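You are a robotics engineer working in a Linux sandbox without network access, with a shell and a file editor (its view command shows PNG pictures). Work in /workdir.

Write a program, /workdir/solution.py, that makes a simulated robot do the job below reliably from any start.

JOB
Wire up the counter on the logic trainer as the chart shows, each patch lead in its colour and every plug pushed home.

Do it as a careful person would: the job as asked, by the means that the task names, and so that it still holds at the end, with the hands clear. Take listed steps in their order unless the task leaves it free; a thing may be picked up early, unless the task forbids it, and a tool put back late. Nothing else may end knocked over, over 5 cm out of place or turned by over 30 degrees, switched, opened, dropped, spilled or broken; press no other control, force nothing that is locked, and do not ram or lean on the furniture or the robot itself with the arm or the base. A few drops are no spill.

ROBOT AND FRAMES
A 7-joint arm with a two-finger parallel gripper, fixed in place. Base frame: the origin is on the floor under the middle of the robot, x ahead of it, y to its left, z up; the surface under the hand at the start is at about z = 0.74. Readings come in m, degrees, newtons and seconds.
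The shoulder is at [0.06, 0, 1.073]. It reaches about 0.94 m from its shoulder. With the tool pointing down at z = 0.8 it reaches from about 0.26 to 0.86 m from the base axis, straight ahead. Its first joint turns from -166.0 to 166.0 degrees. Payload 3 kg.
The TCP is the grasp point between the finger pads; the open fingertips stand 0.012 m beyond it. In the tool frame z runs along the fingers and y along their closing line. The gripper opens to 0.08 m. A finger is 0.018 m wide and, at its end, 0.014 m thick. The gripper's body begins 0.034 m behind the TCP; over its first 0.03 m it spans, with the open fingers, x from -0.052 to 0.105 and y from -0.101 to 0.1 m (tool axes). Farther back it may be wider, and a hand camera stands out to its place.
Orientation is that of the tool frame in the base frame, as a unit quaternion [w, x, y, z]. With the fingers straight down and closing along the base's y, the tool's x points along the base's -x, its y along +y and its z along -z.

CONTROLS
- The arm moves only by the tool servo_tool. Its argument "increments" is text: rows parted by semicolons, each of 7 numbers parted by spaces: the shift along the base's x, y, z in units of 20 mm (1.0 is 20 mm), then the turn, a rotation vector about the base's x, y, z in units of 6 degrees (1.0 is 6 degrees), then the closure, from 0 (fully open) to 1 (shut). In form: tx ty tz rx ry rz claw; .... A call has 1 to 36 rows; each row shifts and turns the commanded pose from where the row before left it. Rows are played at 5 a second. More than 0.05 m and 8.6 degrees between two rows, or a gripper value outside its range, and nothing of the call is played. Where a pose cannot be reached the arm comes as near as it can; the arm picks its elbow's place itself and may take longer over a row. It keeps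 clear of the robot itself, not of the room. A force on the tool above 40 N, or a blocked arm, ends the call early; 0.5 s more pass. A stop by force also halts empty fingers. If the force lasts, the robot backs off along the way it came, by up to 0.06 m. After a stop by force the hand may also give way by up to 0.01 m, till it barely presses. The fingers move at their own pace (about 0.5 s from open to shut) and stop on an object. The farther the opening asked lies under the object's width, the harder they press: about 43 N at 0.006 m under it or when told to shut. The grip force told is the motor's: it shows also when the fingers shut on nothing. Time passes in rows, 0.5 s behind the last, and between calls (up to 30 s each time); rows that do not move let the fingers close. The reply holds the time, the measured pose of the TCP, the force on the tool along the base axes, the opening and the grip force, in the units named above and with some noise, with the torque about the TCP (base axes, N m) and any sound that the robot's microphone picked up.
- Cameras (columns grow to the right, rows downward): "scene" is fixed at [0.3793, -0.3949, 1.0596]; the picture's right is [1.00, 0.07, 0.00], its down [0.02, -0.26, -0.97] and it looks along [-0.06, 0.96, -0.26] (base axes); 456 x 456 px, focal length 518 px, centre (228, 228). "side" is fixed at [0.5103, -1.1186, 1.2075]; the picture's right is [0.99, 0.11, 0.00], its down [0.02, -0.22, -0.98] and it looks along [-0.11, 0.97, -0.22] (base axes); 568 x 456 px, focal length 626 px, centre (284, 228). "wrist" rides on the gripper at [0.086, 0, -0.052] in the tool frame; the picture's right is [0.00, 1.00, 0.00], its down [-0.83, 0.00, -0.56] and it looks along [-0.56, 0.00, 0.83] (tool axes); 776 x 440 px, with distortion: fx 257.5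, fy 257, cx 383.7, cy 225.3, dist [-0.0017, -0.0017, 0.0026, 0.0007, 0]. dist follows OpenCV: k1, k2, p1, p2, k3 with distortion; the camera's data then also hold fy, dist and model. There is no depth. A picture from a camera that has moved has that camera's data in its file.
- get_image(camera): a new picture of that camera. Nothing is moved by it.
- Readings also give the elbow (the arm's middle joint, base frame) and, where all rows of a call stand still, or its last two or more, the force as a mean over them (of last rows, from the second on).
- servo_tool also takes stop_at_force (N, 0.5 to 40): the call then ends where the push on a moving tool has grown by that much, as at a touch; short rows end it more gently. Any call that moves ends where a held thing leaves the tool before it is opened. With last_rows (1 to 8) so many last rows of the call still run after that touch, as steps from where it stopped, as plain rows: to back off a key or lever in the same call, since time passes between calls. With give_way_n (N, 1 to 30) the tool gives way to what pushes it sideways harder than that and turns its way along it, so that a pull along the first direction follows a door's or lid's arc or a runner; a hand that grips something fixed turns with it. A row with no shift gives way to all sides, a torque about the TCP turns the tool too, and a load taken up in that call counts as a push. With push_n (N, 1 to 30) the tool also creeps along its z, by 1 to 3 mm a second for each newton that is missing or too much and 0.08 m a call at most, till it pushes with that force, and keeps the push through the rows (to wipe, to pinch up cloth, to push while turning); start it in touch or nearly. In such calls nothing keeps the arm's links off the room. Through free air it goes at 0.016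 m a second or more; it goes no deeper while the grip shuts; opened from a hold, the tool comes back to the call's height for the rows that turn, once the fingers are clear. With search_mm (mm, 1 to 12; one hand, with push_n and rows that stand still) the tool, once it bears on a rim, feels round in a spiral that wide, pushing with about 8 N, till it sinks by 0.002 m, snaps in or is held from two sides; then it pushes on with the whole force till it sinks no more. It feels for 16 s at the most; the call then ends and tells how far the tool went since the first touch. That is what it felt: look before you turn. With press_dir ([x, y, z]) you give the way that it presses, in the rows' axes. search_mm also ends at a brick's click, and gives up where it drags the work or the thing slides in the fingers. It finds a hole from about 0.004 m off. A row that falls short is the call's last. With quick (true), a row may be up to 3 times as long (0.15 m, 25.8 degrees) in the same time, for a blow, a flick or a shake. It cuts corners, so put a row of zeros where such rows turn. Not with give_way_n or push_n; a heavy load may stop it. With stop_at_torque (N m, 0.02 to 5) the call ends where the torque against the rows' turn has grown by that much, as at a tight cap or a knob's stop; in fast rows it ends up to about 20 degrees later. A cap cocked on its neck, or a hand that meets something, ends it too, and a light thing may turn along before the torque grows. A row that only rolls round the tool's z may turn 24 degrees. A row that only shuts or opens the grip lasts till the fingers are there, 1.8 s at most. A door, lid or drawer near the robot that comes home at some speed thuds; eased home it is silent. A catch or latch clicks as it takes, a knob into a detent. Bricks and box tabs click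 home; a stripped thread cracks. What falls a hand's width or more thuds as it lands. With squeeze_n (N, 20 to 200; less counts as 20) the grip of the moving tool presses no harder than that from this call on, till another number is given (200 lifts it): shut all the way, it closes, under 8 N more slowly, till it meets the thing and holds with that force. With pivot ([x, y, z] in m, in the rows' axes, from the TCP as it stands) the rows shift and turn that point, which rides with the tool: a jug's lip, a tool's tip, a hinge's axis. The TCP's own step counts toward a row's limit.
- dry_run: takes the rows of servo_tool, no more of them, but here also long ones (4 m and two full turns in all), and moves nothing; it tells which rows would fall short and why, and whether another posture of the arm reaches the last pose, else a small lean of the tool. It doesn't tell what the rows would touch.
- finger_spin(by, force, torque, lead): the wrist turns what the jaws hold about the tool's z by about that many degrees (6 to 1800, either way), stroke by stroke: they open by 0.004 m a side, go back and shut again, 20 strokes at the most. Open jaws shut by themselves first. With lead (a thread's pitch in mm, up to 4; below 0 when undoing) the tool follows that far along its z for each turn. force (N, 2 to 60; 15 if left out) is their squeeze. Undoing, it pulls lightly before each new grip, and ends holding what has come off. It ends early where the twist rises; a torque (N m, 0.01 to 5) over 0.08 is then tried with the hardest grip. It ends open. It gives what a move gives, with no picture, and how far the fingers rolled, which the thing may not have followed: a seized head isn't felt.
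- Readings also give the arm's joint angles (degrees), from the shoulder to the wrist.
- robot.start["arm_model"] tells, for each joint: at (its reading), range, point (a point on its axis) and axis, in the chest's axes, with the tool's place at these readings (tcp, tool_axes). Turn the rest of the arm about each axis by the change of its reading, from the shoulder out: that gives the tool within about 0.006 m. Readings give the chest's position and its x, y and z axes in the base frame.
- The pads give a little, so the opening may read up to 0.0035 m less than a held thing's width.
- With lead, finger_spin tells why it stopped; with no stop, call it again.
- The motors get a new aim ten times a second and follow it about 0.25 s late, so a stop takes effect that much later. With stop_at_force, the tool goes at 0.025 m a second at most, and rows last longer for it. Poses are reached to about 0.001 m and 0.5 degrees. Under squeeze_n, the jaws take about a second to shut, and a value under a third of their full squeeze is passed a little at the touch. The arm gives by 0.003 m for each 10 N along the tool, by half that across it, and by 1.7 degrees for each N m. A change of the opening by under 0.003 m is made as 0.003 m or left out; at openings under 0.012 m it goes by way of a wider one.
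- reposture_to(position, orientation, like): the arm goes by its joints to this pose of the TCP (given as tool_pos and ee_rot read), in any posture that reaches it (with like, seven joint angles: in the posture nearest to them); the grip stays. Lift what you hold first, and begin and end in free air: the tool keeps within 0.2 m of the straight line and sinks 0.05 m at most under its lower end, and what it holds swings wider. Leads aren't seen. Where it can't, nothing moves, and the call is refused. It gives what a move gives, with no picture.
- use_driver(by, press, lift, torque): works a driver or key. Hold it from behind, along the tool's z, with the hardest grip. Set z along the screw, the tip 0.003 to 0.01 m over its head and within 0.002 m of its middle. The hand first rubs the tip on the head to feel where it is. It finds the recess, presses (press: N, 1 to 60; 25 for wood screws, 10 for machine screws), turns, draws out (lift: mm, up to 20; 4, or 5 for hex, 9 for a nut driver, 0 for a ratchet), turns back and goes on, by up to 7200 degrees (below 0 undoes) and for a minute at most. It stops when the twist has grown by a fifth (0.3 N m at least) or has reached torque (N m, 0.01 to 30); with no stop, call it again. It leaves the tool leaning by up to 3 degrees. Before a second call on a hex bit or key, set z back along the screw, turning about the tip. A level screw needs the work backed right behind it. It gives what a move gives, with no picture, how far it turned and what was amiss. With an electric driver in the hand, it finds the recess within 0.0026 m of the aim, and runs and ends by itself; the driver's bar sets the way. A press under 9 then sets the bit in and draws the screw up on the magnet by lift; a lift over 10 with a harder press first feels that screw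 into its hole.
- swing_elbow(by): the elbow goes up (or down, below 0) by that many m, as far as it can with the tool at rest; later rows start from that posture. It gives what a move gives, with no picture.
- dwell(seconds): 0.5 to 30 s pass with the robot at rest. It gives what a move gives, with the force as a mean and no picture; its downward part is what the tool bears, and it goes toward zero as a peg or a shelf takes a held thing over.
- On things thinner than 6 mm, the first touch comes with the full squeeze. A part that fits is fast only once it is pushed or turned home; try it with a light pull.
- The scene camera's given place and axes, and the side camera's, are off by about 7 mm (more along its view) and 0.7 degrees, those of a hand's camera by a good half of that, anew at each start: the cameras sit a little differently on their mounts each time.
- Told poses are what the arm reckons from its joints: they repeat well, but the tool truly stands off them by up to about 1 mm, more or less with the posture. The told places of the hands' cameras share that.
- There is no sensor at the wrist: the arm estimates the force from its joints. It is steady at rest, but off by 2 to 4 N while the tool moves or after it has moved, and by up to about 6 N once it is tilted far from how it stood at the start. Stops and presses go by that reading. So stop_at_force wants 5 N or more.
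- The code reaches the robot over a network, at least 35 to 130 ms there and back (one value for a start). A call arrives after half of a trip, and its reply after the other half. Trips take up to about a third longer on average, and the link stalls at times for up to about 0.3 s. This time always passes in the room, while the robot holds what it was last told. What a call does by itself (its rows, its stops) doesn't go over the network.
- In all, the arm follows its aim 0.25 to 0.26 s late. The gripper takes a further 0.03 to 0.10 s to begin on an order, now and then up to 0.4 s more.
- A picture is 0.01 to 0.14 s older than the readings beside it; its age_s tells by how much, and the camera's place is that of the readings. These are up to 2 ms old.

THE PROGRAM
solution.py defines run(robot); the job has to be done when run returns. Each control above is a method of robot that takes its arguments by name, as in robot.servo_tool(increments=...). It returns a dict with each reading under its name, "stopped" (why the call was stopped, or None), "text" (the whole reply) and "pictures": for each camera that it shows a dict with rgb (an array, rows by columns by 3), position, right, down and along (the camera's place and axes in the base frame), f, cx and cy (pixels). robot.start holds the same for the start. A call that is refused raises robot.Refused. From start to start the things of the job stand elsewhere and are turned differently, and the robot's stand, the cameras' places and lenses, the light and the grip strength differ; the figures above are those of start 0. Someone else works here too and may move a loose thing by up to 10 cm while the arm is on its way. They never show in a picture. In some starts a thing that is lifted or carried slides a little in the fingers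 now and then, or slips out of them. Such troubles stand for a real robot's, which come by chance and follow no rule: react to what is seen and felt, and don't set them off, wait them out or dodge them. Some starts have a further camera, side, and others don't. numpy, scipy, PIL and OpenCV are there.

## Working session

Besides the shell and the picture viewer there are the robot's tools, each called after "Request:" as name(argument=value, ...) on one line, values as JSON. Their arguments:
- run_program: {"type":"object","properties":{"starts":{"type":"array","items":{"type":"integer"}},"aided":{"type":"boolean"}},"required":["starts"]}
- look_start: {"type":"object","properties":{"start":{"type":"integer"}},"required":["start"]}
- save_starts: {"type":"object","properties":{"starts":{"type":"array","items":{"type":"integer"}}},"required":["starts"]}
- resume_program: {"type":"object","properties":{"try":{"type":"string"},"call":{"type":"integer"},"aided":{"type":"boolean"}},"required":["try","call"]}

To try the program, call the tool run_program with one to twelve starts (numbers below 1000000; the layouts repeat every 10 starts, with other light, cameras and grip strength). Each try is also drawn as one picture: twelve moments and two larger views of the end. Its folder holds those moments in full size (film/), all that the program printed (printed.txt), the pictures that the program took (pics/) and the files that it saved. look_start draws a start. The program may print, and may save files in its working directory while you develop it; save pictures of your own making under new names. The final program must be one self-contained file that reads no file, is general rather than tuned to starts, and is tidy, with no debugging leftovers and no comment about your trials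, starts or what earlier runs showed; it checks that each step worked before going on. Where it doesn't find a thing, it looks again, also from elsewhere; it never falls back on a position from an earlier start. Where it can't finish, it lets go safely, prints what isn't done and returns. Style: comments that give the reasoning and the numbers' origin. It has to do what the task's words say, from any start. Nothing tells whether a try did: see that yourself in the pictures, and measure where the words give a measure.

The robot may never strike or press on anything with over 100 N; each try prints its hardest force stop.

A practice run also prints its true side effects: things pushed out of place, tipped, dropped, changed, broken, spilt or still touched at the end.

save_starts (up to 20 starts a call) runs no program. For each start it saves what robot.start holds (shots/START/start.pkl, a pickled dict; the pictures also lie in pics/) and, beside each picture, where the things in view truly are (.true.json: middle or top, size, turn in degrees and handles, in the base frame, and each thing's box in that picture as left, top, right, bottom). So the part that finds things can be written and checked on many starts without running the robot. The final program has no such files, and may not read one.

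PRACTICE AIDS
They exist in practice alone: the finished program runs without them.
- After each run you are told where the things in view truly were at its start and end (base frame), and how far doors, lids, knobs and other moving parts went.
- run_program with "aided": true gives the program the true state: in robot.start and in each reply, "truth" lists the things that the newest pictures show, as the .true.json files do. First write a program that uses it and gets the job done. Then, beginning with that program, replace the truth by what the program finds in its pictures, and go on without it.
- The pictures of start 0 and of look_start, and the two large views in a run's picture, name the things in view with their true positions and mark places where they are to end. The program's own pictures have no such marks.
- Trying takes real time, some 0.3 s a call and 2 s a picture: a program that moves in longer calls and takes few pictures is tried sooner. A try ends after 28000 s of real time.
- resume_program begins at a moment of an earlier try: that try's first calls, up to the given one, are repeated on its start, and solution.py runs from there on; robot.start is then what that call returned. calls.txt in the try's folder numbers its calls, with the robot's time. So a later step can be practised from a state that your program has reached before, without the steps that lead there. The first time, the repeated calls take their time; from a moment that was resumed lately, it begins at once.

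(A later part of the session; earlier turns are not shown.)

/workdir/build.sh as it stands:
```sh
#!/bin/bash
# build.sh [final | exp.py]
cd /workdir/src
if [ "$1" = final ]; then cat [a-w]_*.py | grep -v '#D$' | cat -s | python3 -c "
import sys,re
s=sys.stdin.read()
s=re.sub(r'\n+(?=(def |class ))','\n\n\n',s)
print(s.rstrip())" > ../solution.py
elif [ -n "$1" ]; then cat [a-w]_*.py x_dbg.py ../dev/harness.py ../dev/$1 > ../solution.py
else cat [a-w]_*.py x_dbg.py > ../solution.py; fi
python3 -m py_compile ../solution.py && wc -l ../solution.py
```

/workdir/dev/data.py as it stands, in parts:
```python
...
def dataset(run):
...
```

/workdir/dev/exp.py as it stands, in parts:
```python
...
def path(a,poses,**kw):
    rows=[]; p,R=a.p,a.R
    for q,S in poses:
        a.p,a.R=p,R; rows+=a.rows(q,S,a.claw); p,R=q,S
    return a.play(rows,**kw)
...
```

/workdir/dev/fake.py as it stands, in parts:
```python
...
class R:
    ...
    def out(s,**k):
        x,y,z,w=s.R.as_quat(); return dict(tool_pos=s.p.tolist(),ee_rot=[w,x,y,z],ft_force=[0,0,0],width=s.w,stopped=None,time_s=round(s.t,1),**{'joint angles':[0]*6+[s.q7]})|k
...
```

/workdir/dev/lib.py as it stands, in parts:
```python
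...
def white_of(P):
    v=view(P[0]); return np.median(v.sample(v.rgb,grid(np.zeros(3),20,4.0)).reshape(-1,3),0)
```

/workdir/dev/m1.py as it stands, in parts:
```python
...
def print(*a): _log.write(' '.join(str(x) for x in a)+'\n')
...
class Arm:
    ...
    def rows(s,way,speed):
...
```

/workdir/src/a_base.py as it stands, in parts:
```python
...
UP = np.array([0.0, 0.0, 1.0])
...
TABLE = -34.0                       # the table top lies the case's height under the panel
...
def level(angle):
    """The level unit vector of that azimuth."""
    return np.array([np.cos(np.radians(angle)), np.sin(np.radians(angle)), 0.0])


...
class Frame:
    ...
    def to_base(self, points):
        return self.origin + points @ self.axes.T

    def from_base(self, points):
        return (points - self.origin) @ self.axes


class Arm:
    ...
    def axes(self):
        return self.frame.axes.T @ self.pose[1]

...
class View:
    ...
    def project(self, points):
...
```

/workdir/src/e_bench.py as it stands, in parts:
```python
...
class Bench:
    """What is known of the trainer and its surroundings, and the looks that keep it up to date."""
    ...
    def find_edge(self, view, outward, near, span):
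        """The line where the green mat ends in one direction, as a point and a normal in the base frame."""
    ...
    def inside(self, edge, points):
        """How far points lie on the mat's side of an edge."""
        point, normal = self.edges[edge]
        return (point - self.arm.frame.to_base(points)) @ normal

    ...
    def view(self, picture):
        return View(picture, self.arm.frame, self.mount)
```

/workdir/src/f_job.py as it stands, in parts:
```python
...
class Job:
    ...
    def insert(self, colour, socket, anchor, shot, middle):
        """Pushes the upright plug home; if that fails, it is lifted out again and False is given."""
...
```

```bash
cd /workdir; cat src/f_job.py
```

```text
# A yard is a stretch of free mat on which a lead is laid out: the places of its far and its near plug.
FRONT_YARD = np.array([(-140, -145, 0), (-30, -145, 0)], float)
LEFT_YARD = np.array([(-325, -95, 0), (-220, 20, 0)], float)
SPARE_YARD = np.array([(110, -140, 0), (-120, -160, 0)], float)
# The chart: colour, first socket, second socket. The two leads that lie in front of the case go first,
# since the hand could not reach them past a full row of display sockets.
LEADS = [('green', '4', 'Q4'), ('blue', '8', 'Q8'), ('red', 'Q1', '1'), ('yellow', 'Q2', '2'),
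         ('white', 'CLK', 'SLOW'), ('black', 'CLEAR', 'OUT')]
# Where the camera points at each socket, so that the fingers pass between the neighbours, the hand
# stays clear of the chart and the button, and the cord leaves on the side of its other end.
SIDES = {'8': 45, '4': 45, '2': 45, '1': 45, 'Q8': -120, 'Q4': -120, 'Q2': -55, 'Q1': -60,
         'CLK': -65, 'SLOW': -115, 'CLEAR': -30, 'OUT': -110}
# Places on the case's top edge where a plug can be swung upright, and the azimuth into the case.
# The camera comes down over the panel there, so they lie between the rows of sockets.
LANES = [(np.array([x, y, 0.0]), side) for x, y, side in
         ((100, -85, 90), (-86, -85, 90), (-140, 13, 0), (-140, -62, 0), (140, -12, 180))]
GRIP = np.array([-0.5, 0.0, 7.0])       # where the barrel is pinched, in the tool's frame
LOW = 70.0                              # the tool's height while it draws a lead over the table
HIGH = 115.0                            # and over the panel, where the loops of cord stand 80 mm high
STILL = [(np.zeros(3), np.zeros(3))]


def at_height(place, height):
    return np.r_[place[:2], height]


class Scene:
    """Pictures of one moment, and what they show of a lead."""

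    def __init__(self, bench, pictures):
        self.bench, self.views = bench, [bench.view(picture) for picture in pictures]
        self.likes = {colour: [likeness(view.rgb, bench.white, colour) for view in self.views] for colour, _, _ in LEADS}

    def join(self, other):
        self.views += other.views
        self.likes = {colour: likes + other.likes[colour] for colour, likes in self.likes.items()}

    def plugs(self, colour, middle, reach):
        """The loose plugs of a colour. A true one fits by 0.5 to 1, a false one by less and 0.2 under it."""
        plugs = [plug for plug in find_plugs(self.views, self.likes[colour], middle, reach)
                 if self.bench.clearance(plug.middle[None]) > 1 and plug.fit > 0.3]
        log('   plugs', colour, [(round(float(p.fit), 2), np.round(p.middle).astype(int).tolist(), round(azimuth(p.axis)), round(np.degrees(np.arcsin(-p.axis[2])))) for p in plugs[:3]])  #D
        return [plug for plug in plugs if plug.fit > max(0.45, plugs[0].fit - 0.2)]

    def cord(self, colour, start, direction, length):
        return trace_cord(self.views, self.likes[colour], start, direction, length)

    def clutter(self, colour, middle):
        """Points, 2 mm apart, of the other leads round a place."""
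        likes = np.max([likes for other, likes in self.likes.items() if other != colour], 0)
        points = np.vstack([grid(at_height(middle, ground(middle) + height), 25, 2.0) for height in (2, 6, 10)])
        return points[agreement(self.views, likes, points) > 0.5]


def caught(points, place, axes, opening, margin=0.0):
    """How many of these points the fingers would land on or close on."""
    x, y, z = ((points - place) @ axes).T
    return np.sum((np.abs(x) < 9 + margin) & (np.abs(y) < opening / 2 + 14 + margin) & (z < 13 + margin))


class Job:
    def __init__(self, robot):
        self.arm = Arm(robot)
        robot.arm = self.arm  #D
        self.bench = Bench(self.arm)
        self.hints = {}     # colour: where its loose plug was last seen or laid
        self.random = np.random.default_rng(0)
        log('## frame', self.arm.frame.origin, self.arm.frame.yaw, 'mount', self.bench.mount * 10, 'edges', [np.round([self.bench.inside(e, np.array(p)) for p in ([-150, 0, 0], [150, 0, 0], [0, -150, 0])]).tolist() for e in self.bench.edges])  #D

    def tag(self, *tag):  #D
        self.arm.robot.tag = tag  #D

    def yard(self, places):
        """A yard kept off the table's edge and the wall by three times the scatter of a hanging plug."""
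        return self.bench.keep_off(places, front=72, wall=95)

    def rise(self, height):
        if self.arm.place[2] < height - 2:
            self.arm.move(at_height(self.arm.place, height), speed=120)

    def look_from(self, places):
        """Looks down from these places, with the hand's broad side clear of the room's wall."""
        places = self.bench.keep_off(np.array(places, float), wall=135)
        self.rise(150)
        self.arm.reposture(places[0], hand(-90))
        pictures = [self.bench.look()]
        for place in places[1:]:
            self.arm.move(place, hand(-90), 200)
            pictures.append(self.bench.look())
        return Scene(self.bench, pictures)

    def survey(self):
        """Notes where each lead lies. Two rows of three views cover the table twice."""
        scene = self.look_from([(x, y, 220) for x, y in ((-220, -140), (0, -140), (200, -140), (200, 10), (0, 10), (-220, 10))])
        for colour, *sockets in LEADS:
            wired = all(socket in self.bench.filled for socket in sockets)
            plugs = [] if wired else scene.plugs(colour, np.array([-30, -50, 0]), 400)
            self.hints[colour] = plugs[0].middle if plugs else None
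        return scene

    def look_near(self, spot):
        over = self.bench.keep_off(np.array([min(spot[0], 270), min(spot[1], 30), 165]), wall=190)
        return self.look_from([over + [-55, -15, 0], over + [55, 15, 0], over + [0, -50, -15]])

    def find(self, colour):
        """The loose plugs of a colour and the scene that shows them."""
        for again in (False, True):
            if again or self.hints.get(colour) is None:
                self.survey()
            if self.hints[colour] is not None:
                scene = self.look_near(self.hints[colour])
                plugs = scene.plugs(colour, self.hints[colour], 150)
                if plugs:
                    return plugs, scene
        raise Trouble('no loose plug is found')

    def plan_grasp(self, plug, others, clutter):
        """The best way to pinch a plug across its barrel, camera on the pin's side, or None:
        (cost, the tool's place, its axes, the opening, where along the plug it is pinched)."""
        side, dip = azimuth(plug.axis), np.degrees(np.arcsin(-plug.axis[2]))
        barrels = np.vstack([np.zeros((0, 3))] + [other.at(np.arange(BACK + 4, FRONT, 3)) for other in others])
        plans = []
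        # A grip that is askew by 20 degrees turns the plug as it closes, and needs a wider opening.
        for along, lean, (skew, opening) in itertools.product((-12, -9, -6), (0, 10, -10, 20, -20),
                                                              ((0, 24), (0, 18), (0, 15), (20, 25), (-20, 25))):
            axes = hand(side + skew, lean)
            place = plug.at(along) - axes @ GRIP
            tips = place + hand_points(opening)[0] @ axes.T
            lift = max(0, ground(place) + 1.5 - tips[:, 2].min())       # the fingertips just clear the table
            place = place + lift * UP
            crowd = caught(clutter, place, axes, opening)       # a cord gives up to 40, a barrel more
            cost = ((along + 12) / 2 + abs(dip + lean - 20) / 25 + abs(lean) / 10 + abs(skew) / 8
                    + abs(24 - opening) / 4 + lift / 2 + crowd / 8)
            if lift < 4.5 and crowd < 50 and not caught(barrels, place, axes, opening, BARREL):
                gap = self.bench.room(place, axes, opening)
                if gap > 2.5:
                    plans.append((cost + 12 / gap, place, axes, opening, along))
        return min(plans, key=lambda plan: plan[0], default=None)

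    def close_on(self, place, axes):
        """Comes down gently on a place and shuts the fingers, lightly enough for a barrel to turn in them."""
        arm = self.arm
        arm.follow([(place + 40 * UP, axes), (place + 13 * UP, axes)], 100)
        arm.move(place, axes, 25, stop_at_force=8)
        if arm.place[2] > place[2] + 3.5:
            raise Trouble('something lies under the fingers')
        arm.grip(0, squeeze_n=20)

    def pick(self, colour):
        """Picks up a loose plug of that colour; gives where along it the fingers pinch, and its swing."""
        arm = self.arm
        self.tag(colour, 'find')  #D
        plugs, scene = self.find(colour)
        self.hints[colour] = plugs[0].middle
        plans = [(plan[0] - 5 * plug.fit, plug, plan) for plug in plugs for plan in
                 [self.plan_grasp(plug, [other for other in plugs if other is not plug], scene.clutter(colour, plug.middle))] if plan]
        if not plans:
            raise Trouble('the plug lies too near to something')
        _, plug, (_, place, axes, arm.opening, _) = min(plans, key=lambda plan: plan[0])
        # Two near views fix the plug to a millimetre, and show that it is still there.
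        self.tag(colour, 'near')  #D
        level_hand = hand(side_and_tilt(axes)[0])
        aside = level_hand[:, 1] * (45 if level_hand[:, 1] @ (place - [0, -120, 0]) < 0 else -45)
        arm.reposture(at_height(place + aside, ground(place) + 145), level_hand)
        pictures = [self.bench.look()]
        arm.move(self.bench.keep_off(at_height(place - 15 * level_hand[:, 0], place[2] + 75), chart=40), level_hand)
        scene = Scene(self.bench, pictures + [self.bench.look()])
        plugs = scene.plugs(colour, plug.middle, 45)
        same = [other for other in plugs if np.linalg.norm(other.middle - plug.middle) < 12 and other.axis @ plug.axis > 0.8]
        plan = same and self.plan_grasp(same[0], [other for other in plugs if other not in same], scene.clutter(colour, plug.middle))
        if not plan:
            raise Trouble('the plug is not as it seemed')
        _, place, axes, arm.opening, along = plan
        log('## grasp', place, plan[0], np.round(side_and_tilt(axes)[0]), np.round(np.linalg.norm(side_and_tilt(axes)[1])), arm.opening, along, 'crowd', caught(scene.clutter(colour, plug.middle), place, axes, arm.opening)); inhand(arm, colour, 'table')  #D
        self.close_on(place, axes)
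        self.check_hold()
        arm.move(at_height(place, max(LOW, place[2] + 70)), level_hand, 100)
        return along, swing_of(Plug(GRIP, same[0].axis @ axes))

    def check_hold(self):
        if not 8.5 < self.arm.width < 13:       # the barrel reads 10 to 12, the cord 2 to 3
            raise Trouble('the barrel is not between the fingers')

    def fetch(self, colour, anchor, yard):
        """Takes a lead by its cord, as near to a loose plug as may be, and lays it in its yard."""
        arm = self.arm
        self.tag(colour, 'fetch')  #D
        scene = self.survey()
        spot = SOCKETS[anchor] if self.hints[colour] is None and anchor else self.hints[colour]
        if spot is None:
            raise Trouble('the lead is not found')
        if self.hints[colour] is not None:
            scene.join(self.look_near(spot))
        plugs = scene.plugs(colour, spot, 150)
        # Each cord comes with its points' distances from the loose plug.
        cords = [scene.cord(colour, plug.at(TAIL), -plug.axis, 110 if anchor else 160) for plug in plugs]
        cords = [(cord, STEP * np.arange(len(cord))) for cord in cords]
        if anchor:
            cord = scene.cord(colour, SOCKETS[anchor] + TOP * UP, UP, CORD)
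            cords.append((cord[::-1], CORD - STEP * np.arange(len(cord))[::-1]))
        barrels = np.vstack([np.zeros((0, 3))] + [plug.at(np.arange(BACK, TIP, 3)) for plug in plugs])
        plans = []
        for number, (cord, lengths) in enumerate(cords):
            log('   cord', len(cord), np.round(cord[::6]).astype(int).tolist())  #D
            own = np.vstack([barrels] + [other for k, (other, _) in enumerate(cords) if k != number and not anchor])
            for i in range(2, len(cord) - 2):
                way = unit(cord[i - 2] - cord[i + 2])
                place = at_height(cord[i], max(cord[i, 2] + 4, ground(cord[i]) + 12.5))
                clutter = scene.clutter(colour, place)
                for side, opening in itertools.product((0, 180), (18, 12)):
                    axes = hand(azimuth(way) + side)
                    gap = self.bench.room(place, axes, opening)
                    if gap > 2.5 and abs(way[2]) < 0.75 and 15 <= lengths[i] < CORD - 50:
                        crowd = caught(clutter, place, axes, opening, 1) + 15 * caught(own, place, axes, opening, 3)
                        plans.append((lengths[i] / 30 + side / 180 + (18 - opening) / 4 + crowd / 4 + 15 / gap
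                                      + self.random.uniform(0, 1), place, axes, opening, lengths[i]))
        if not plans:
            raise Trouble('no free stretch of its cord is seen')
        _, place, axes, arm.opening, length = min(plans, key=lambda plan: plan[0])
        log('## pinch', place, side_and_tilt(axes)[0], arm.opening, length, min(plans, key=lambda plan: plan[0])[0])  #D
        arm.reposture(at_height(place, 150), axes)
        self.close_on(place, axes)
        if arm.width < 1.2:
            raise Trouble('the cord is not between the fingers')
        if anchor:
            # The hand keeps within the cord's reach, less 25 mm for its bends, and passes high over the plugs.
            foot, reach = SOCKETS[anchor], CORD - length - 25
            height = np.clip(TABLE + length + 80, LOW, TOP + max(0.7 * reach, 35))
            spot = self.within(yard[1], foot, np.sqrt(max(reach ** 2 - (height - TOP) ** 2, 0)))
            over = at_height((place + 2 * foot) / 3, TOP + np.clip(0.9 * reach, 35, 170))
            arm.follow([(over, axes), (at_height(spot, height), axes)], 25, stop_at_force=10)
            self.put_down(colour, spot, axes)
        else:
            self.lay(colour, yard)
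            self.put_down(colour, yard[1], arm.axes)
        scene_(arm, colour, 'fetched')  #D

    @staticmethod
    def within(place, middle, reach):
        return middle + unit(place - middle) * min(np.linalg.norm(place - middle), reach)

    def lay(self, colour, yard):
        """Lifts the whole lead over everything and lays its far end in the yard, pin trailing."""
        arm, way = self.arm, unit(yard[1] - yard[0])
        axes = hand(azimuth(way))
        # The lead hangs 290 mm down and 40 mm behind, and swings once a second; easing each move
        # over that time leaves it hanging still.
        arm.move(at_height(arm.place, 385), speed=130, ease=5)
        arm.move(yard[0] + 16 * way + 385 * UP, axes, 130, ease=5)
        if arm.width < 1.2:
            raise Trouble('the lead has slipped out')
        scene_(arm, colour, 'hang')  #D
        arm.follow([(yard[0] + ahead * way + height * UP, axes) for ahead, height in
                    ((16, 275), (28, 247), (120, 228), (170, 150))], 80, ease=3)
        scene_(arm, colour, 'laid')  #D
        self.hints[colour] = yard.mean(0)

    def put_down(self, colour, spot, axes):
        """Lowers what is held over a spot till it bears or the hand is near something, and lets go."""
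        arm = self.arm
        heights = np.arange(LOW, ground(spot) + 13, -4.0)
        free = list(itertools.takewhile(lambda z: self.bench.room(at_height(spot, z), axes, 26) > 4, heights))
        arm.follow([(at_height(spot, max(arm.place[2], LOW)), axes), (at_height(spot, min(free[:10], default=LOW)), axes)], 80)
        arm.move(at_height(spot, min(free, default=LOW)), axes, 20, stop_at_force=6)
        arm.grip(26)
        self.hints[colour] = spot
        self.rise(150)

    def carry(self, goal, axes, anchor):
        """Takes the held plug across the panel. Where its other end is in a socket, it goes in an arc
        that keeps the cord nearly taut: above the other plugs, and hanging clear of the fingers."""
        places = np.linspace(self.arm.place, goal, 6)
        spans = np.linalg.norm(places[:, :2] - SOCKETS[anchor][:2], axis=1) if anchor else np.full(6, CORD)
        places[:, 2] = np.maximum(HIGH, TOP + np.sqrt(np.maximum(170 ** 2 - spans ** 2, 0)))
        self.arm.follow([(places[0], self.arm.axes)] + [(place, axes) for place in [*places, goal]], 100, rest=1)

    def choose_lane(self, near):
        """The free lane that is nearest to a place."""
        def cost(lane):
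            edge, side = lane
            blocked = min(self.bench.room(edge - out * level(side) + height * UP, hand(side, lean), 11)
                          for out, height, lean in ((38, 9, -21), (18, 24, -18))) < 3
            return np.linalg.norm(edge - 40 * level(side) - near) + 1000 * blocked
        return min(LANES, key=cost)

    def swing_upright(self, colour, lane, along, swing):
        """Presses the pin against the case's wall so that the plug turns between the pads until it
        points nearly along the fingers."""
        arm, (edge, side) = self.arm, lane
        inward, length = level(side), TIP - along
        goal = edge - 48 * inward + LOW * UP
        if (ground(np.linspace(arm.place, goal, 12), 15) == 0).any():
            self.rise(HIGH)
            arm.move(at_height(goal, HIGH), hand(side), 120)
        arm.move(goal, hand(side), 120)
        self.check_hold()
        self.tag(colour, 'before')  #D
        view = self.bench.view(self.bench.look(tolerance=0))
        plug = fit_held(view, shades(view.rgb, self.bench.white), likeness(view.rgb, self.bench.white, colour),
                        arm.place, arm.axes, GRIP, along, [0.56, 0, 0.83], swing + np.arange(-20, 21, 2))
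        log('   seen', plug.fit, 'prior', swing, 'beta', swing_of(plug), 'c', plug.middle, 'lane', edge); inhand(arm, colour, 'before')  #D
        # The arc begins beyond the largest likely swing, since a lower pin just meets the wall later.
        # The pin has to point down by some 20 degrees, or the wall would push it back instead; the
        # hand leans for that, by 23 degrees at most, where the camera comes near the panel.
        swing, pinch = max(swing, swing_of(plug)) + 2, plug.at(along) * [1, 0, 1]
        lean = -np.clip(swing - 70, 0, 23)
        poses = []
        for share in np.linspace(0, 1, 18):
            slant, late = np.radians((swing + lean) * (1 - share)), max(0, 2 * share - 1)
            axes = hand(side, lean * (1 - late))
            tip = edge + inward * (1 - 3 * late ** 2) - 12 * UP
            poses.append((tip - length * (inward * np.sin(slant) - UP * np.cos(slant)) - axes @ pinch, axes))
        first, axes = poses[0]
        arm.follow([(at_height(first - 12 * inward, LOW - 10), axes), (first - 6 * inward, axes)], 90)
        if not arm.follow(poses, 30):
            arm.shift(30 * UP - 15 * inward)
            raise Trouble('the hand met something at the wall')
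        arm.grip(0, squeeze_n=200)
        self.check_hold()

    def shoot(self):
        """A view of the held plug, which also brings the frame up to date, with the tool's pose."""
        return self.bench.view(self.bench.look(tolerance=0)), self.arm.place, self.arm.axes

    def press_flat(self, colour, lane):
        """Presses the barrel flat against the wall, which leaves it straight within a degree or two.
        Gives a shot of it, and its middle in the tool's frame to about 2 mm."""
        arm, (edge, side) = self.arm, lane
        inward, axes = level(side), hand(side)
        # At a height of 16 the fingertips clear the panel, and the pin the table, by 4 mm. The barrel
        # turns at 5 N until it lies flat, and then not before 14 N.
        arm.follow([(edge - out * inward + height * UP, axes) for out, height in ((13, arm.place[2]), (15, 16), (11, 16))], 60)
        felt = not arm.shift(18 * inward, 2.6, stop_at_force=8)
        touch = arm.pose[0]
        arm.follow([(arm.place - 8 * inward, axes), (arm.place - 20 * inward + 60 * UP, axes)], 90, rest=1)
        self.check_hold()
        self.tag(colour, 'upright')  #D
        shot = self.shoot()       # the push may have slid the case
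        offset = np.clip((edge - arm.frame.from_base(touch)) @ inward - BARREL, -7, 4)
        middle = fit_nose([shot], np.array([offset, 0, 20 - (offset + 2)]), UP)
        log('   flat', felt, middle, 'side', side); inhand(arm, colour, 'upright')  #D
        if not felt:
            raise Trouble('the plug did not meet the wall')
        return shot, middle

    def feel(self, place, axes):
        """Lowers the tool from 5 mm above a place till the pin bears; gives the height that it stops at."""
        arm = self.arm
        arm.follow([(at_height(arm.place, place[2] + 5), axes), (place + 5 * UP, axes)], 30, rest=1)
        arm.shift(-15 * UP, 8, stop_at_force=7)
        return arm.place[2]

    def insert(self, colour, socket, anchor, shot, middle):
        """Pushes the upright plug home; if that fails, it is lifted out again and False is given."""
        arm, axes = self.arm, hand(SIDES[socket])
        aim = SOCKETS[socket] - axes @ (middle + TIP * UP)      # the tool's place when the tip is at the socket's mouth
        self.carry(aim + 14 * UP, axes, anchor)
        self.check_hold()
        self.tag(colour, 'hover')  #D
        shots = [shot, self.shoot()]
        inhand(arm, colour, 'hover')  #D
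        # A picture gives only the ray on which the plug lies. Touching the panel beside the socket tells
        # how far the plug stands out of the fingers, and so its place on that ray.
        floor = self.feel(aim + 7 * axes[:, 0] + 2 * UP, axes)
        guess = np.array([middle[0] - (floor - aim[2]), 0, floor - TIP])
        arm.move(at_height(arm.place, floor + 8), axes, 40, rest=1)
        self.check_hold()
        self.tag(colour, 'touch')  #D
        shots.append(self.shoot())
        middle = fit_nose(shots, guess, np.array([1.0, 0, 0]))
        mouth = locate_ring(shots[1][0], SOCKETS[socket], 2.0)
        aim = (SOCKETS[socket] if mouth is None else mouth) - axes @ (middle + TIP * UP)
        log('   touch', middle, 'ring', None if mouth is None else mouth - SOCKETS[socket])  #D
        heard = len(arm.heard)
        # The mouth takes a pin that is 2 mm off, and it sinks by a millimetre or more where it does.
        for off in ((0, 0), (2.5, 0), (-2.5, 0), (0, 2.5), (0, -2.5), (5, 0), (-5, 0)):
            depth = floor - self.feel(aim + axes[:, :2] @ off, axes)
            log('   felt', off, 'depth', depth, 'hand', (arm.place - aim) @ axes)  #D
            if depth > 1.2 and self.push(floor, heard):
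                break
        self.tag(colour, 'in'); self.bench.look(); inhand(arm, colour, 'in ' + arm.heard[heard:])  #D
        self.ease_off()
        if 'snap' in arm.heard[heard:]:
            self.bench.filled[socket] = colour
            arm.grip(18)
            self.tag(colour, 'open'); self.bench.look(); inhand(arm, colour, 'open')  #D
        arm.shift(30 * UP, 50)
        log('   rise', arm.force)  #D
        arm.shift(60 * UP)
        scene_(arm, colour, 'up')  #D
        return socket in self.bench.filled

    def ease_off(self):
        """Takes the strain out of the arm, which gives by 0.4 mm for each newton."""
        self.arm.shift(UP * np.clip(0.4 * self.arm.force[2], 0, 14), 40)

    def push(self, floor, heard):
        """Pushes ever harder until the plug snaps home, rocking it in case it is wedged. Gives False
        if the first, light push shows that the pin is not in the socket."""
        arm = self.arm
        for force, rock in ((12, 0), (24, 0), (29, 0), (29, 3.5), (29, -7)):
            if rock:
                self.ease_off()
                arm.shift(rock * arm.axes[:, 0], 10)
            arm.play(STILL * 7, push_n=force, give_way_n=2 if force < 20 else 3, press_dir=[0, 0, -1])
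            depth = floor - arm.place[2]
            log('   pushed', force, rock, arm.heard[heard:], 'depth', depth, 'F', arm.force @ arm.axes)  #D
            if depth < 4:
                self.ease_off()
                return False
            if 'snap' not in arm.heard[heard:] and force > 25 and depth > 9:
                arm.shift(-4 * UP, 8)       # 9 N more than can be asked for
            if 'snap' in arm.heard[heard:] or arm.place[2] < 21:      # lower, the fingers would reach the button
                break
        return True

    def let_go(self, colour, anchor, yard):
        """Puts down whatever is held in its yard, and lifts the hand. An upright plug is leant so
        that it falls with its pin away from its cord."""
        arm, heading = self.arm, azimuth(yard[1] - yard[0])
        if arm.opening == 0 and arm.width > 1.2:
            if anchor:
                spot = self.within(yard[1], SOCKETS[anchor], 205)
                self.carry(at_height(spot, HIGH), hand(heading + 180), anchor)
                self.put_down(colour, spot, hand(heading + 180, 30))
            else:
                with contextlib.suppress(Trouble):
                    self.lay(colour, yard)
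                self.put_down(colour, yard[1], hand(heading, 30))
            scene_(arm, colour, 'put')  #D
        arm.grip(max(arm.opening, 18))
        self.rise(150)

    def take(self, colour, anchor, yard):
        """Picks up a plug; where that fails twice, the lead is first laid out afresh by its cord."""
        for attempt in range(7):
            try:
                if attempt in (2, 4, 6):
                    self.fetch(colour, anchor, yard)
                return self.pick(colour)
            except Trouble as trouble:
                print(f'{colour} lead: {trouble}; looking again')
                log('## TROUBLE', colour, trouble)  #D
                self.let_go(colour, anchor, yard)
        return None

    def set_aside(self, colour):
        """Moves a loose lead to the front of the case, out of the left yard."""
        log('## =====', colour, 'aside', 0)  #D
        yard = self.yard(SPARE_YARD)
        if self.take(colour, None, yard):
            self.let_go(colour, None, yard)

    def wire(self, colour, sockets):
        """Plugs in those ends of a lead that are still loose."""
        for attempt in range(7):
            empty = [socket for socket in sockets if socket not in self.bench.filled]
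            anchor = next((socket for socket in sockets if socket not in empty), None)
            yard = self.yard(FRONT_YARD if (anchor or sockets[0]).isdigit() else LEFT_YARD)
            if empty: log('## =====', colour, empty[0], attempt)  #D
            grasp = empty and self.take(colour, anchor, yard)
            if not grasp:
                return
            heard = len(self.arm.heard)
            try:
                if not anchor:
                    self.lay(colour, yard)
                lane = self.choose_lane(SOCKETS[anchor] if anchor else yard[0] + 200 * unit(yard[1] - yard[0]))
                self.swing_upright(colour, lane, *grasp)
                if not self.insert(colour, empty[0], anchor, *self.press_flat(colour, lane)):
                    raise Trouble('the plug does not go home')
            except Trouble as trouble:
                print(f'{colour} plug for {empty[0]}: {trouble}; starting over')
                log('## TROUBLE', colour, empty[0], trouble)  #D
                self.let_go(colour, anchor, yard)
            if 'pop' in self.arm.heard[heard:]:
                self.check_sockets()

    def check_sockets(self):
        """Strikes off each socket whose ring shows again: its plug has been pulled out."""
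        self.tag('', 'check')  #D
        scene = self.look_from([(-110, -70, 150), (0, -30, 150), (110, -70, 150)])
        for socket in list(self.bench.filled):
            if any(locate_ring(view, SOCKETS[socket], 2.0) is not None for view in scene.views):
                log('## EMPTY', socket)  #D
                self.hints[self.bench.filled.pop(socket)] = None

    def undone(self):
        return [lead for lead in LEADS if not all(socket in self.bench.filled for socket in lead[1:])]


def run(robot):
    robot = Spy(robot)  #D
    try:
        job = Job(robot)
    except Trouble as trouble:
        print(f'Not done: no lead is wired, as {trouble}.')
        return
    for first_pass in (True, False):
        for colour, *sockets in job.undone():
            if first_pass and colour == 'red':
                job.set_aside('black')
            job.wire(colour, sockets)
        job.check_sockets()
    for colour, first, second in job.undone():
        print(f'Not done: the {colour} lead from {first} to {second}.')
    log('## END', len(job.bench.filled))  #D
```

```bash
cd /workdir; cat dev/fake.py dev/harness.py dev/data.py dev/lib.py dev/lg.py dev/ins.py dev/show.py dev/crop.py
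```

```text
# dry test of the motion code with a stub robot: checks row limits and argument ranges
import sys,os; os.makedirs('/tmp/fk',exist_ok=True); os.chdir('/tmp/fk')
import numpy as np, json, glob, cv2
src=open('/workdir/solution.py').read(); exec(compile(src,'solution.py','exec'))
pic=json.load(open('/workdir/start0/pics/000_wrist.json')); pic['rgb']=cv2.imread('/workdir/start0/pics/000_wrist.png')[:,:,::-1].copy()
class R:
    class Refused(Exception): pass
    def __init__(s):
        s.p=np.array([0.3612,0.3239,1.0817]); s.R=Rotation.from_quat([0,1,0,0]); s.t=0; s.w=.08; s.q7=47
        s.start=s.out(); s.start['pictures']={'wrist':pic}; s.off=(np.array(pic['position'])-s.p)@s.R.as_matrix(); s.M=np.array([pic['right'],pic['down'],pic['along']])@s.R.as_matrix()
    def out(s,**k):
        x,y,z,w=s.R.as_quat(); return dict(tool_pos=s.p.tolist(),ee_rot=[w,x,y,z],ft_force=[0,0,0],width=s.w,stopped=None,time_s=round(s.t,1),**{'joint angles':[0]*6+[s.q7]})|k
    def servo_tool(s,increments,**k):
        rows=np.array([[float(v) for v in r.split()] for r in increments.split(';')]); assert 1<=len(rows)<=36
        assert k.get('push_n',1)<=30
        for r in rows:
            assert np.linalg.norm(r[:3])<2.5 and np.linalg.norm(r[3:6])*6<8.6,r
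            b=azimuth(s.p-[.06,0,0]); s.p=s.p+r[:3]*.02; s.R=Rotation.from_rotvec(r[3:6]*6,degrees=True)*s.R; s.w=max(.0108,.08*(1-r[6])); s.t+=.2
            s.q7+=wrap(azimuth(s.p-[.06,0,0])-b)-r[5]*6
        s.t+=.5
        if k.get('stop_at_force')==9: s.p-=rows[:,:3].sum(0)*.02*.45; return s.out(stopped='force')
        return s.out(heard='snap') if 'push_n' in k else s.out()
    def reposture_to(s,position,orientation,like):
        s.p=np.array(position); w,x,y,z=orientation; s.R=Rotation.from_quat([x,y,z,w]); s.q7=like[6]; s.t+=4; return s.out()
    def get_image(s,camera):
        A=s.M@s.R.as_matrix().T
        return {'pictures':{camera:pic|dict(position=(s.p+s.R.as_matrix()@s.off).tolist(),right=A[0],down=A[1],along=A[2])}}
def find_trainer(arm):
    arm.frame=Frame([350,550,774],-48); return np.zeros(6),[pic]
Bench.look=lambda s,tolerance=3: s.arm.picture()
def find_plugs(views,likes,middle,reach): return [Plug(np.array([-100,-165,-28.]),level(-150),.9)]
fit_nose=lambda v,p,a,plug,s: plug
run(R())

import glob, json, re, os
def _load(png):
    c=json.load(open(png[:-4]+'.json')); c['rgb']=cv2.imread(png)[:,:,::-1].copy(); return c
def revive(robot, runs):
    """Job rebuilt from the first of the earlier runs whose tool pose matches the resumed moment."""
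    global find_trainer
    start=robot.dwell(seconds=0.5); start['pictures']=robot.get_image(camera='wrist')['pictures']
    robot=Spy(robot); robot.start=start; robot.truth=start.get('truth',[])
    for run,call in runs:
        run='/workdir/runs/'+run
        L=open(run+'/log.txt').read().split('\n')
        v=[float(x) for x in re.findall(r'-?\d+\.?\d*',[l for l in L if l.startswith('## frame')][0])]
        fr,m=Frame(v[:3],v[3]),np.array(v[4:10])/10
        P=pickle.load(open(run+'/pics.pkl','rb'))
        last=[p for p in P if p['n']<=call][-1]; now=Frame(*last['frame'])
        ln=[l for l in L if re.match(r'\s+\d+ (serv|repo)',l) and int(l.split()[0])<=call][-1]
        pl=np.array(eval(re.search(r'\[.*?\]',ln).group(0)))
        if np.linalg.norm(now.to_base(pl)-np.array(robot.start['tool_pos'])*1000)<4: break
    else: raise Exception('no run matches')
    fs=[f for f in sorted(glob.glob(run+'/pics/*.png')) if not f.split('/')[-1].startswith('000')]
    def ft(arm):
        arm.frame=fr; return m,[_load(f) for f in fs[:5]]
    find_trainer=ft
    job=Job(robot); job.arm.frame=now
    job.arm.opening=0 if job.arm.width<13 else job.arm.width
    log('## revived',run,call)
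    return job
import sys,glob,json,pickle,re; sys.path.insert(0,'/workdir/src')
from a_base import *
def load(png):
    c=json.load(open(png[:-4]+'.json')); c['rgb']=cv2.imread(png)[:,:,::-1].copy(); return c
def calib(run):
    L=[l for l in open(run+'/log.txt') if l.startswith('## frame')][0]
    v=[float(x) for x in re.findall(r'-?\d+\.?\d*',L)]
    return Frame(v[:3],v[3]),np.array(v[4:10])/10
def dataset(run):
    fr,m=calib(run); P=pickle.load(open(run+'/pics.pkl','rb'))
    fs=[f for f in sorted(glob.glob(run+'/pics/*.png')) if not f.split('/')[-1].startswith('000')]
    assert len(fs)==len(P),(len(fs),len(P))
    for p,f in zip(P,fs): p['file']=f; p['mount']=m; p['fr']=fr if p['n']<11 else Frame(*p['frame'])
    for p in P:
        if p['cam']=='wrist':
            v=View(json.load(open(p['file'][:-4]+'.json'))|{'rgb':None},p['fr']); a=np.radians(34.22)
            M=np.array([[0,1,0],[-np.cos(a),0,-np.sin(a)],[-np.sin(a),0,np.cos(a)]])
            p['axes']=v.axes.T@M; p['place']=v.place-p['axes']@[86.2,0,-51.6]
    return P
def view(p,V=View): return V(load(p['file']),p['fr'],p['mount'] if p['cam']=='wrist' else np.zeros(6))
def truths(p,col=None):
    out=[]
    for t in p['truth']:
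        if col is None or t['name'].startswith(col):
            y,ti=np.radians(t['yaw']),np.radians(t.get('tilt',0))
            out.append((t['name'].split()[0],p['fr'].from_base(np.array(t['centre'])*1000),np.array([np.sin(y)*np.sin(ti),-np.cos(y)*np.sin(ti),-np.cos(ti)])@p['fr'].axes))
    return out
import sys,os,time; sys.path.insert(0,'/workdir/dev')
from data import *
for f in sorted(glob.glob('/workdir/src/[c-w]_*.py')): exec(compile(open(f).read(),f,'exec'))
def white_of(P):
    v=view(P[0]); return np.median(v.sample(v.rgb,grid(np.zeros(3),20,4.0)).reshape(-1,3),0)
import re,sys
# lg.py run from_pattern [count] : compact log
r=sys.argv[1]; pat=sys.argv[2] if len(sys.argv)>2 else ''; n=int(sys.argv[3]) if len(sys.argv)>3 else 60; moves=len(sys.argv)>4
on=False
for l in open(f'/workdir/runs/{r}/log.txt'):
    if not on and re.search(pat,l): on=True
    if not on: continue
    ismove=re.match(r'\s+\d+ (serv|repo)',l)
    if ismove and not moves: continue
    if l.startswith('   track'): continue
    l=re.sub(r" q \[.*?\] \d+s","",l); l=re.sub(r"'press_dir': \[0, 0, -1\]|'give_way_n': 2, ","",l); l=l.replace(', ',',').replace('.0,',',').replace('.0]',']')
    print(l[:200].rstrip()); n-=1
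    if n<=0: break
import re,sys,glob
# one line for each insertion attempt
for f in sorted(glob.glob(f'/workdir/runs/{sys.argv[1]}*/log.txt')):
    run=f.split('/')[-2]; cur=''; s=''
    for l in open(f):
        l=l.strip().replace(', ',',')
        if l.startswith('## ====='): cur=l[9:]
        m=re.match(r'flat (\w+) \[(.*?)\]',l)
        if m: s=f'{run[-2:]} {cur:16s} {m[1][0]} est[{m[2]}]'
        m=re.match(r'## upright c \[(.*?)\] tilt (\d+)',l)
        if m: s+=f' true[{m[1]}] t{m[2]}'
        m=re.match(r'hover \[(.*?)\]',l)
        if m: s+=f' hov[{m[1]}]'
        m=re.match(r'## hover c \[(.*?)\] tilt (\d+)',l)
        if m: s+=f' t{m[2]}'
        m=re.match(r'felt (\S+) depth (\S+)',l)
        if m: s+=f' f{m[1]}:{float(m[2]):.1f}'
        m=re.match(r'pushed (\S+) (\S+) (\w*) ?\[(.*?)\]',l)
        if m: s+=f' p{m[1]}:{m[4].split(",")[2]}'
        if l.startswith('## in') or (l.startswith('## TROUBLE') and 'upright' in l):
            ok='snap' in l
            if not ok or len(sys.argv)>2: print(s,'OK' if ok else 'FAIL', 'notupright' if 'TROUBLE' in l else '')
            s=''
import sys; sys.path.insert(0,'/workdir/dev')
from lib import *
# show.py cols scale run:n,n,n ...
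cols,sc=int(sys.argv[1]),float(sys.argv[2]); tiles=[]
for a in sys.argv[3:]:
    run,ns=a.split(':'); P={p['n']:p for p in dataset('/workdir/runs/'+run)}
    for n in map(int,ns.split(',')):
        p=P[n]; v=view(p); im=v.rgb[:,:,::-1].copy()
        if p['cam']=='wrist': im=im[:340]
        im=cv2.resize(im,None,fx=sc,fy=sc,interpolation=cv2.INTER_AREA if sc<1 else cv2.INTER_CUBIC)
        cv2.putText(im,f"{run[-2:]} {n} {p['tag']} {np.round(p['place']).astype(int).tolist()} {side_and_tilt(p['axes'])[0]:.0f}",(3,14),0,.45,(0,255,255),1); tiles.append(im)
h=max(i.shape[0] for i in tiles); w=max(i.shape[1] for i in tiles)
tiles=[cv2.copyMakeBorder(i,0,h-i.shape[0],0,w-i.shape[1],0) for i in tiles]
while len(tiles)%cols: tiles.append(np.zeros((h,w,3),np.uint8))
cv2.imwrite('/workdir/view/out.png',np.vstack([np.hstack(tiles[i:i+cols]) for i in range(0,len(tiles),cols)]))
import sys; sys.path.insert(0,'/workdir/dev')
from lib import *
# crop.py cols run:n,n ...   crops of the held plug
cols=int(sys.argv[1]); tiles=[]
for a in sys.argv[2:]:
    run,ns=a.split(':'); P={p['n']:p for p in dataset('/workdir/runs/'+run)}
    for n in map(int,ns.split(',')):
        p=P[n]; v=view(p); im=v.rgb[:,:,::-1].copy(); x0,y0,w,h=345,215,80,100; S=3
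        t=cv2.resize(im[y0:y0+h,x0:x0+w],None,fx=S,fy=S,interpolation=cv2.INTER_CUBIC)
        cv2.putText(t,f"{run[-2:]} {n} {p['tag'][1]}",(3,14),0,.45,(0,255,255),1); tiles.append(t)
while len(tiles)%cols: tiles.append(tiles[0]*0)
cv2.imwrite('/workdir/view/out.png',np.vstack([np.hstack(tiles[i:i+cols]) for i in range(0,len(tiles),cols)]))
```

```bash
cd /workdir; python3 - <<'E'
s=open('dev/fake.py').read()
s=s.replace("fit_nose=lambda v,p,a,plug,s: plug","fit_nose=lambda shots,guess,slide: guess\nlocate_ring=lambda *a: None\nBench.find_edge=lambda s,v,o,n,sp:(s.arm.frame.to_base(o*(n+150 if o[1]>=0 else 230)),s.arm.frame.axes@o)\nScene.clutter=lambda s,c,m: np.zeros((0,3))")
s=s.replace("if k.get('stop_at_force')==9: s.p-=rows[:,:3].sum(0)*.02*.45; return s.out(stopped='force')","""if k.get('stop_at_force')==8 and abs(rows[:,2].sum())<.01: s.p-=rows[:,:3].sum(0)*.02*.45; return s.out(stopped='force')
        if k.get('stop_at_force')==7:
            s.k=getattr(s,'k',0)+1; s.p[2]+=.008 if s.k%2 else .004; return s.out(stopped='force')
        if 'push_n' in k: s.p[2]-=.008""")
open('dev/fake.py','w').write(s)
E
./build.sh && time python3 dev/fake.py; grep -c . /tmp/fk/log.txt; grep '##' /tmp/fk/log.txt | head -60; tail -3 /tmp/fk/log.txt
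```

```text
1236 ../solution.py
622
## frame [350.0, 550.0, 774.0] -48 mount [0.0, 0.0, 0.0, 0.0, 0.0, 0.0] edges [[255.0, 255.0, 405.0], [250.0, 550.0, 400.0], [230.0, 230.0, 80.0]]
## ===== green 4 0
## grasp [-90.0, -159.2, -20.5] 1.94 -150.0 0.0 24 -12 crowd 0
## table not seen
## hang not seen
## laid not seen
## before not seen
## upright not seen
## hover not seen
## in snap not seen
## open not seen
## up not seen
## ===== green Q4 1
## grasp [-90.0, -159.2, -20.5] 1.94 -150.0 0.0 24 -12 crowd 0
## table not seen
## before not seen
## upright not seen
## hover not seen
## in snap not seen
## open not seen
## up not seen
## ===== blue 8 0
## grasp [-90.0, -159.2, -20.5] 1.94 -150.0 0.0 24 -12 crowd 0
## table not seen
## hang not seen
## laid not seen
## before not seen
## upright not seen
## hover not seen
## in snap not seen
## open not seen
## up not seen
## ===== blue Q8 1
## grasp [-90.0, -159.2, -20.5] 1.94 -150.0 0.0 24 -12 crowd 0
## table not seen
## before not seen
## upright not seen
## hover not seen
## in snap not seen
## open not seen
## up not seen
## ===== black aside 0
## grasp [-90.0, -159.2, -20.5] 1.94 -150.0 0.0 24 -12 crowd 0
## table not seen
## hang not seen
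## laid not seen
## put not seen
## ===== red Q1 0
## grasp [-90.0, -159.2, -20.5] 1.94 -150.0 0.0 24 -12 crowd 0
## table not seen
## hang not seen
## laid not seen
## before not seen
## upright not seen
## hover not seen
## in snap not seen
## open not seen
## up not seen
## ===== red 1 1
## grasp [-90.0, -159.2, -20.5] 1.94 -150.0 0.0 24 -12 crowd 0
  563 serv 868.0 [-0.0, -30.0, 150.0] -90 0 F [0.0, 0.0, 0.0] w 18.0 q [0, 0, 0, 0, 0, 0, 21] 15s  
  565 serv 869.1 [110.0, -70.0, 150.0] -90 0 F [0.0, 0.0, 0.0] w 18.0 q [0, 0, 0, 0, 0, 0, 12] 15s  
## END 12
real	0m16.658s
user	0m15.966s
sys	0m0.646s
```

```bash
cd /workdir; cat > dev/t19.py <<'E'
import sys; sys.path.insert(0,'/workdir/dev')
from lib import *
tiles=[]
for s in range(30,40):
    P=dataset(f'/workdir/runs/017_start{s}')
    p=[p for p in P if p['cam']=='wrist'][0]
    b=Bench.__new__(Bench); b.white=white_of(P); 
    class A: frame=p['fr']
    b.arm=A
    v=view(p)
    b.edges={name: b.find_edge(v, level(outward), near, span) for name, outward, near, span in (('chart', 90, 105, 120), ('wall', 180, 250, 170), ('front', -90, 110, 300))}
    print(s,p['n'],np.round(p['place']),[np.round([b.inside(e,np.array(q)) for q in ([-150,0,0],[150,0,0],[0,-150,0])]).tolist() for e in b.edges])
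    im=v.rgb[:,:,::-1].copy()
    for e,(pt,n) in b.edges.items():
        pt=A.frame.from_base(pt); n=n@A.frame.axes; pt[2]=TABLE
        pts=pt+np.outer(np.arange(-400,400,10),np.cross(UP,n))
        for q in v.project(pts): cv2.circle(im,tuple(np.int32(q)),1,(0,0,255),-1)
    tiles.append(cv2.resize(im,None,fx=.7,fy=.7,interpolation=cv2.INTER_AREA))
tiles+= [tiles[0]*0]*2
cv2.imwrite('/workdir/view/out.png',np.vstack([np.hstack(tiles[i:i+3]) for i in range(0,12,3)]))
E
python3 dev/t19.py
```

```text
30 2 [ -7. -71. 281.] [[135.0, 114.0, 274.0], [302.0, 602.0, 452.0], [235.0, 234.0, 84.0]]
31 2 [  7. -65. 281.] [[129.0, 171.0, 298.0], [295.0, 591.0, 419.0], [250.0, 201.0, 77.0]]
32 2 [-242. -401.  307.] [[105.0, 105.0, 255.0], [292.0, 591.0, 428.0], [283.0, 154.0, 83.0]]
33 2 [ -7. -63. 279.] [[129.0, 150.0, 289.0], [290.0, 590.0, 446.0], [221.0, 233.0, 78.0]]
34 2 [-207. -477.  306.] [[105.0, 105.0, 255.0], [281.0, 579.0, 448.0], [260.0, 166.0, 70.0]]
35 2 [  1. -72. 281.] [[124.0, 133.0, 278.0], [272.0, 572.0, 422.0], [252.0, 252.0, 102.0]]
36 2 [  3. -59. 280.] [[104.0, 148.0, 274.0], [284.0, 582.0, 417.0], [243.0, 212.0, 78.0]]
37 2 [  3. -63. 280.] [[128.0, 113.0, 270.0], [301.0, 601.0, 458.0], [238.0, 255.0, 97.0]]
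38 2 [  6. -66. 280.] [[123.0, 149.0, 285.0], [290.0, 590.0, 434.0], [252.0, 241.0, 96.0]]
39 2 [-228. -408.  307.] [[105.0, 105.0, 255.0], [283.0, 582.0, 419.0], [297.0, 180.0, 100.0]]
```

```bash
cd /workdir; sed -i "s/p=\[p for p in P if p\['cam'\]=='wrist'\]\[0\]/p=[p for p in P if p['cam']=='wrist' and abs(p['place'][2]-280)<8 and abs(p['place'][0])<40][0]/; s/b.white=white_of(P);/b.white=white_of([p]);/" dev/t19.py; python3 dev/t19.py
```

```text
30 2 [ -7. -71. 281.] [[135.0, 114.0, 274.0], [302.0, 602.0, 452.0], [235.0, 234.0, 84.0]]
31 2 [  7. -65. 281.] [[129.0, 171.0, 298.0], [295.0, 591.0, 419.0], [250.0, 201.0, 77.0]]
32 6 [ 10. -60. 281.] [[136.0, 185.0, 308.0], [292.0, 591.0, 428.0], [225.0, 198.0, 62.0]]
33 2 [ -7. -63. 279.] [[129.0, 150.0, 289.0], [290.0, 590.0, 446.0], [221.0, 233.0, 78.0]]
34 4 [  -7. -161.  280.] [[154.0, 130.0, 292.0], [279.0, 577.0, 447.0], [211.0, 248.0, 81.0]]
35 2 [  1. -72. 281.] [[124.0, 133.0, 278.0], [272.0, 572.0, 422.0], [252.0, 252.0, 102.0]]
36 2 [  3. -59. 280.] [[104.0, 148.0, 274.0], [284.0, 582.0, 417.0], [243.0, 212.0, 78.0]]
37 2 [  3. -63. 280.] [[128.0, 113.0, 270.0], [301.0, 601.0, 458.0], [238.0, 255.0, 97.0]]
38 2 [  6. -66. 280.] [[123.0, 149.0, 285.0], [290.0, 590.0, 434.0], [252.0, 241.0, 96.0]]
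39 6 [  3. -56. 281.] [[139.0, 139.0, 289.0], [284.0, 582.0, 419.0], [241.0, 216.0, 79.0]]
```

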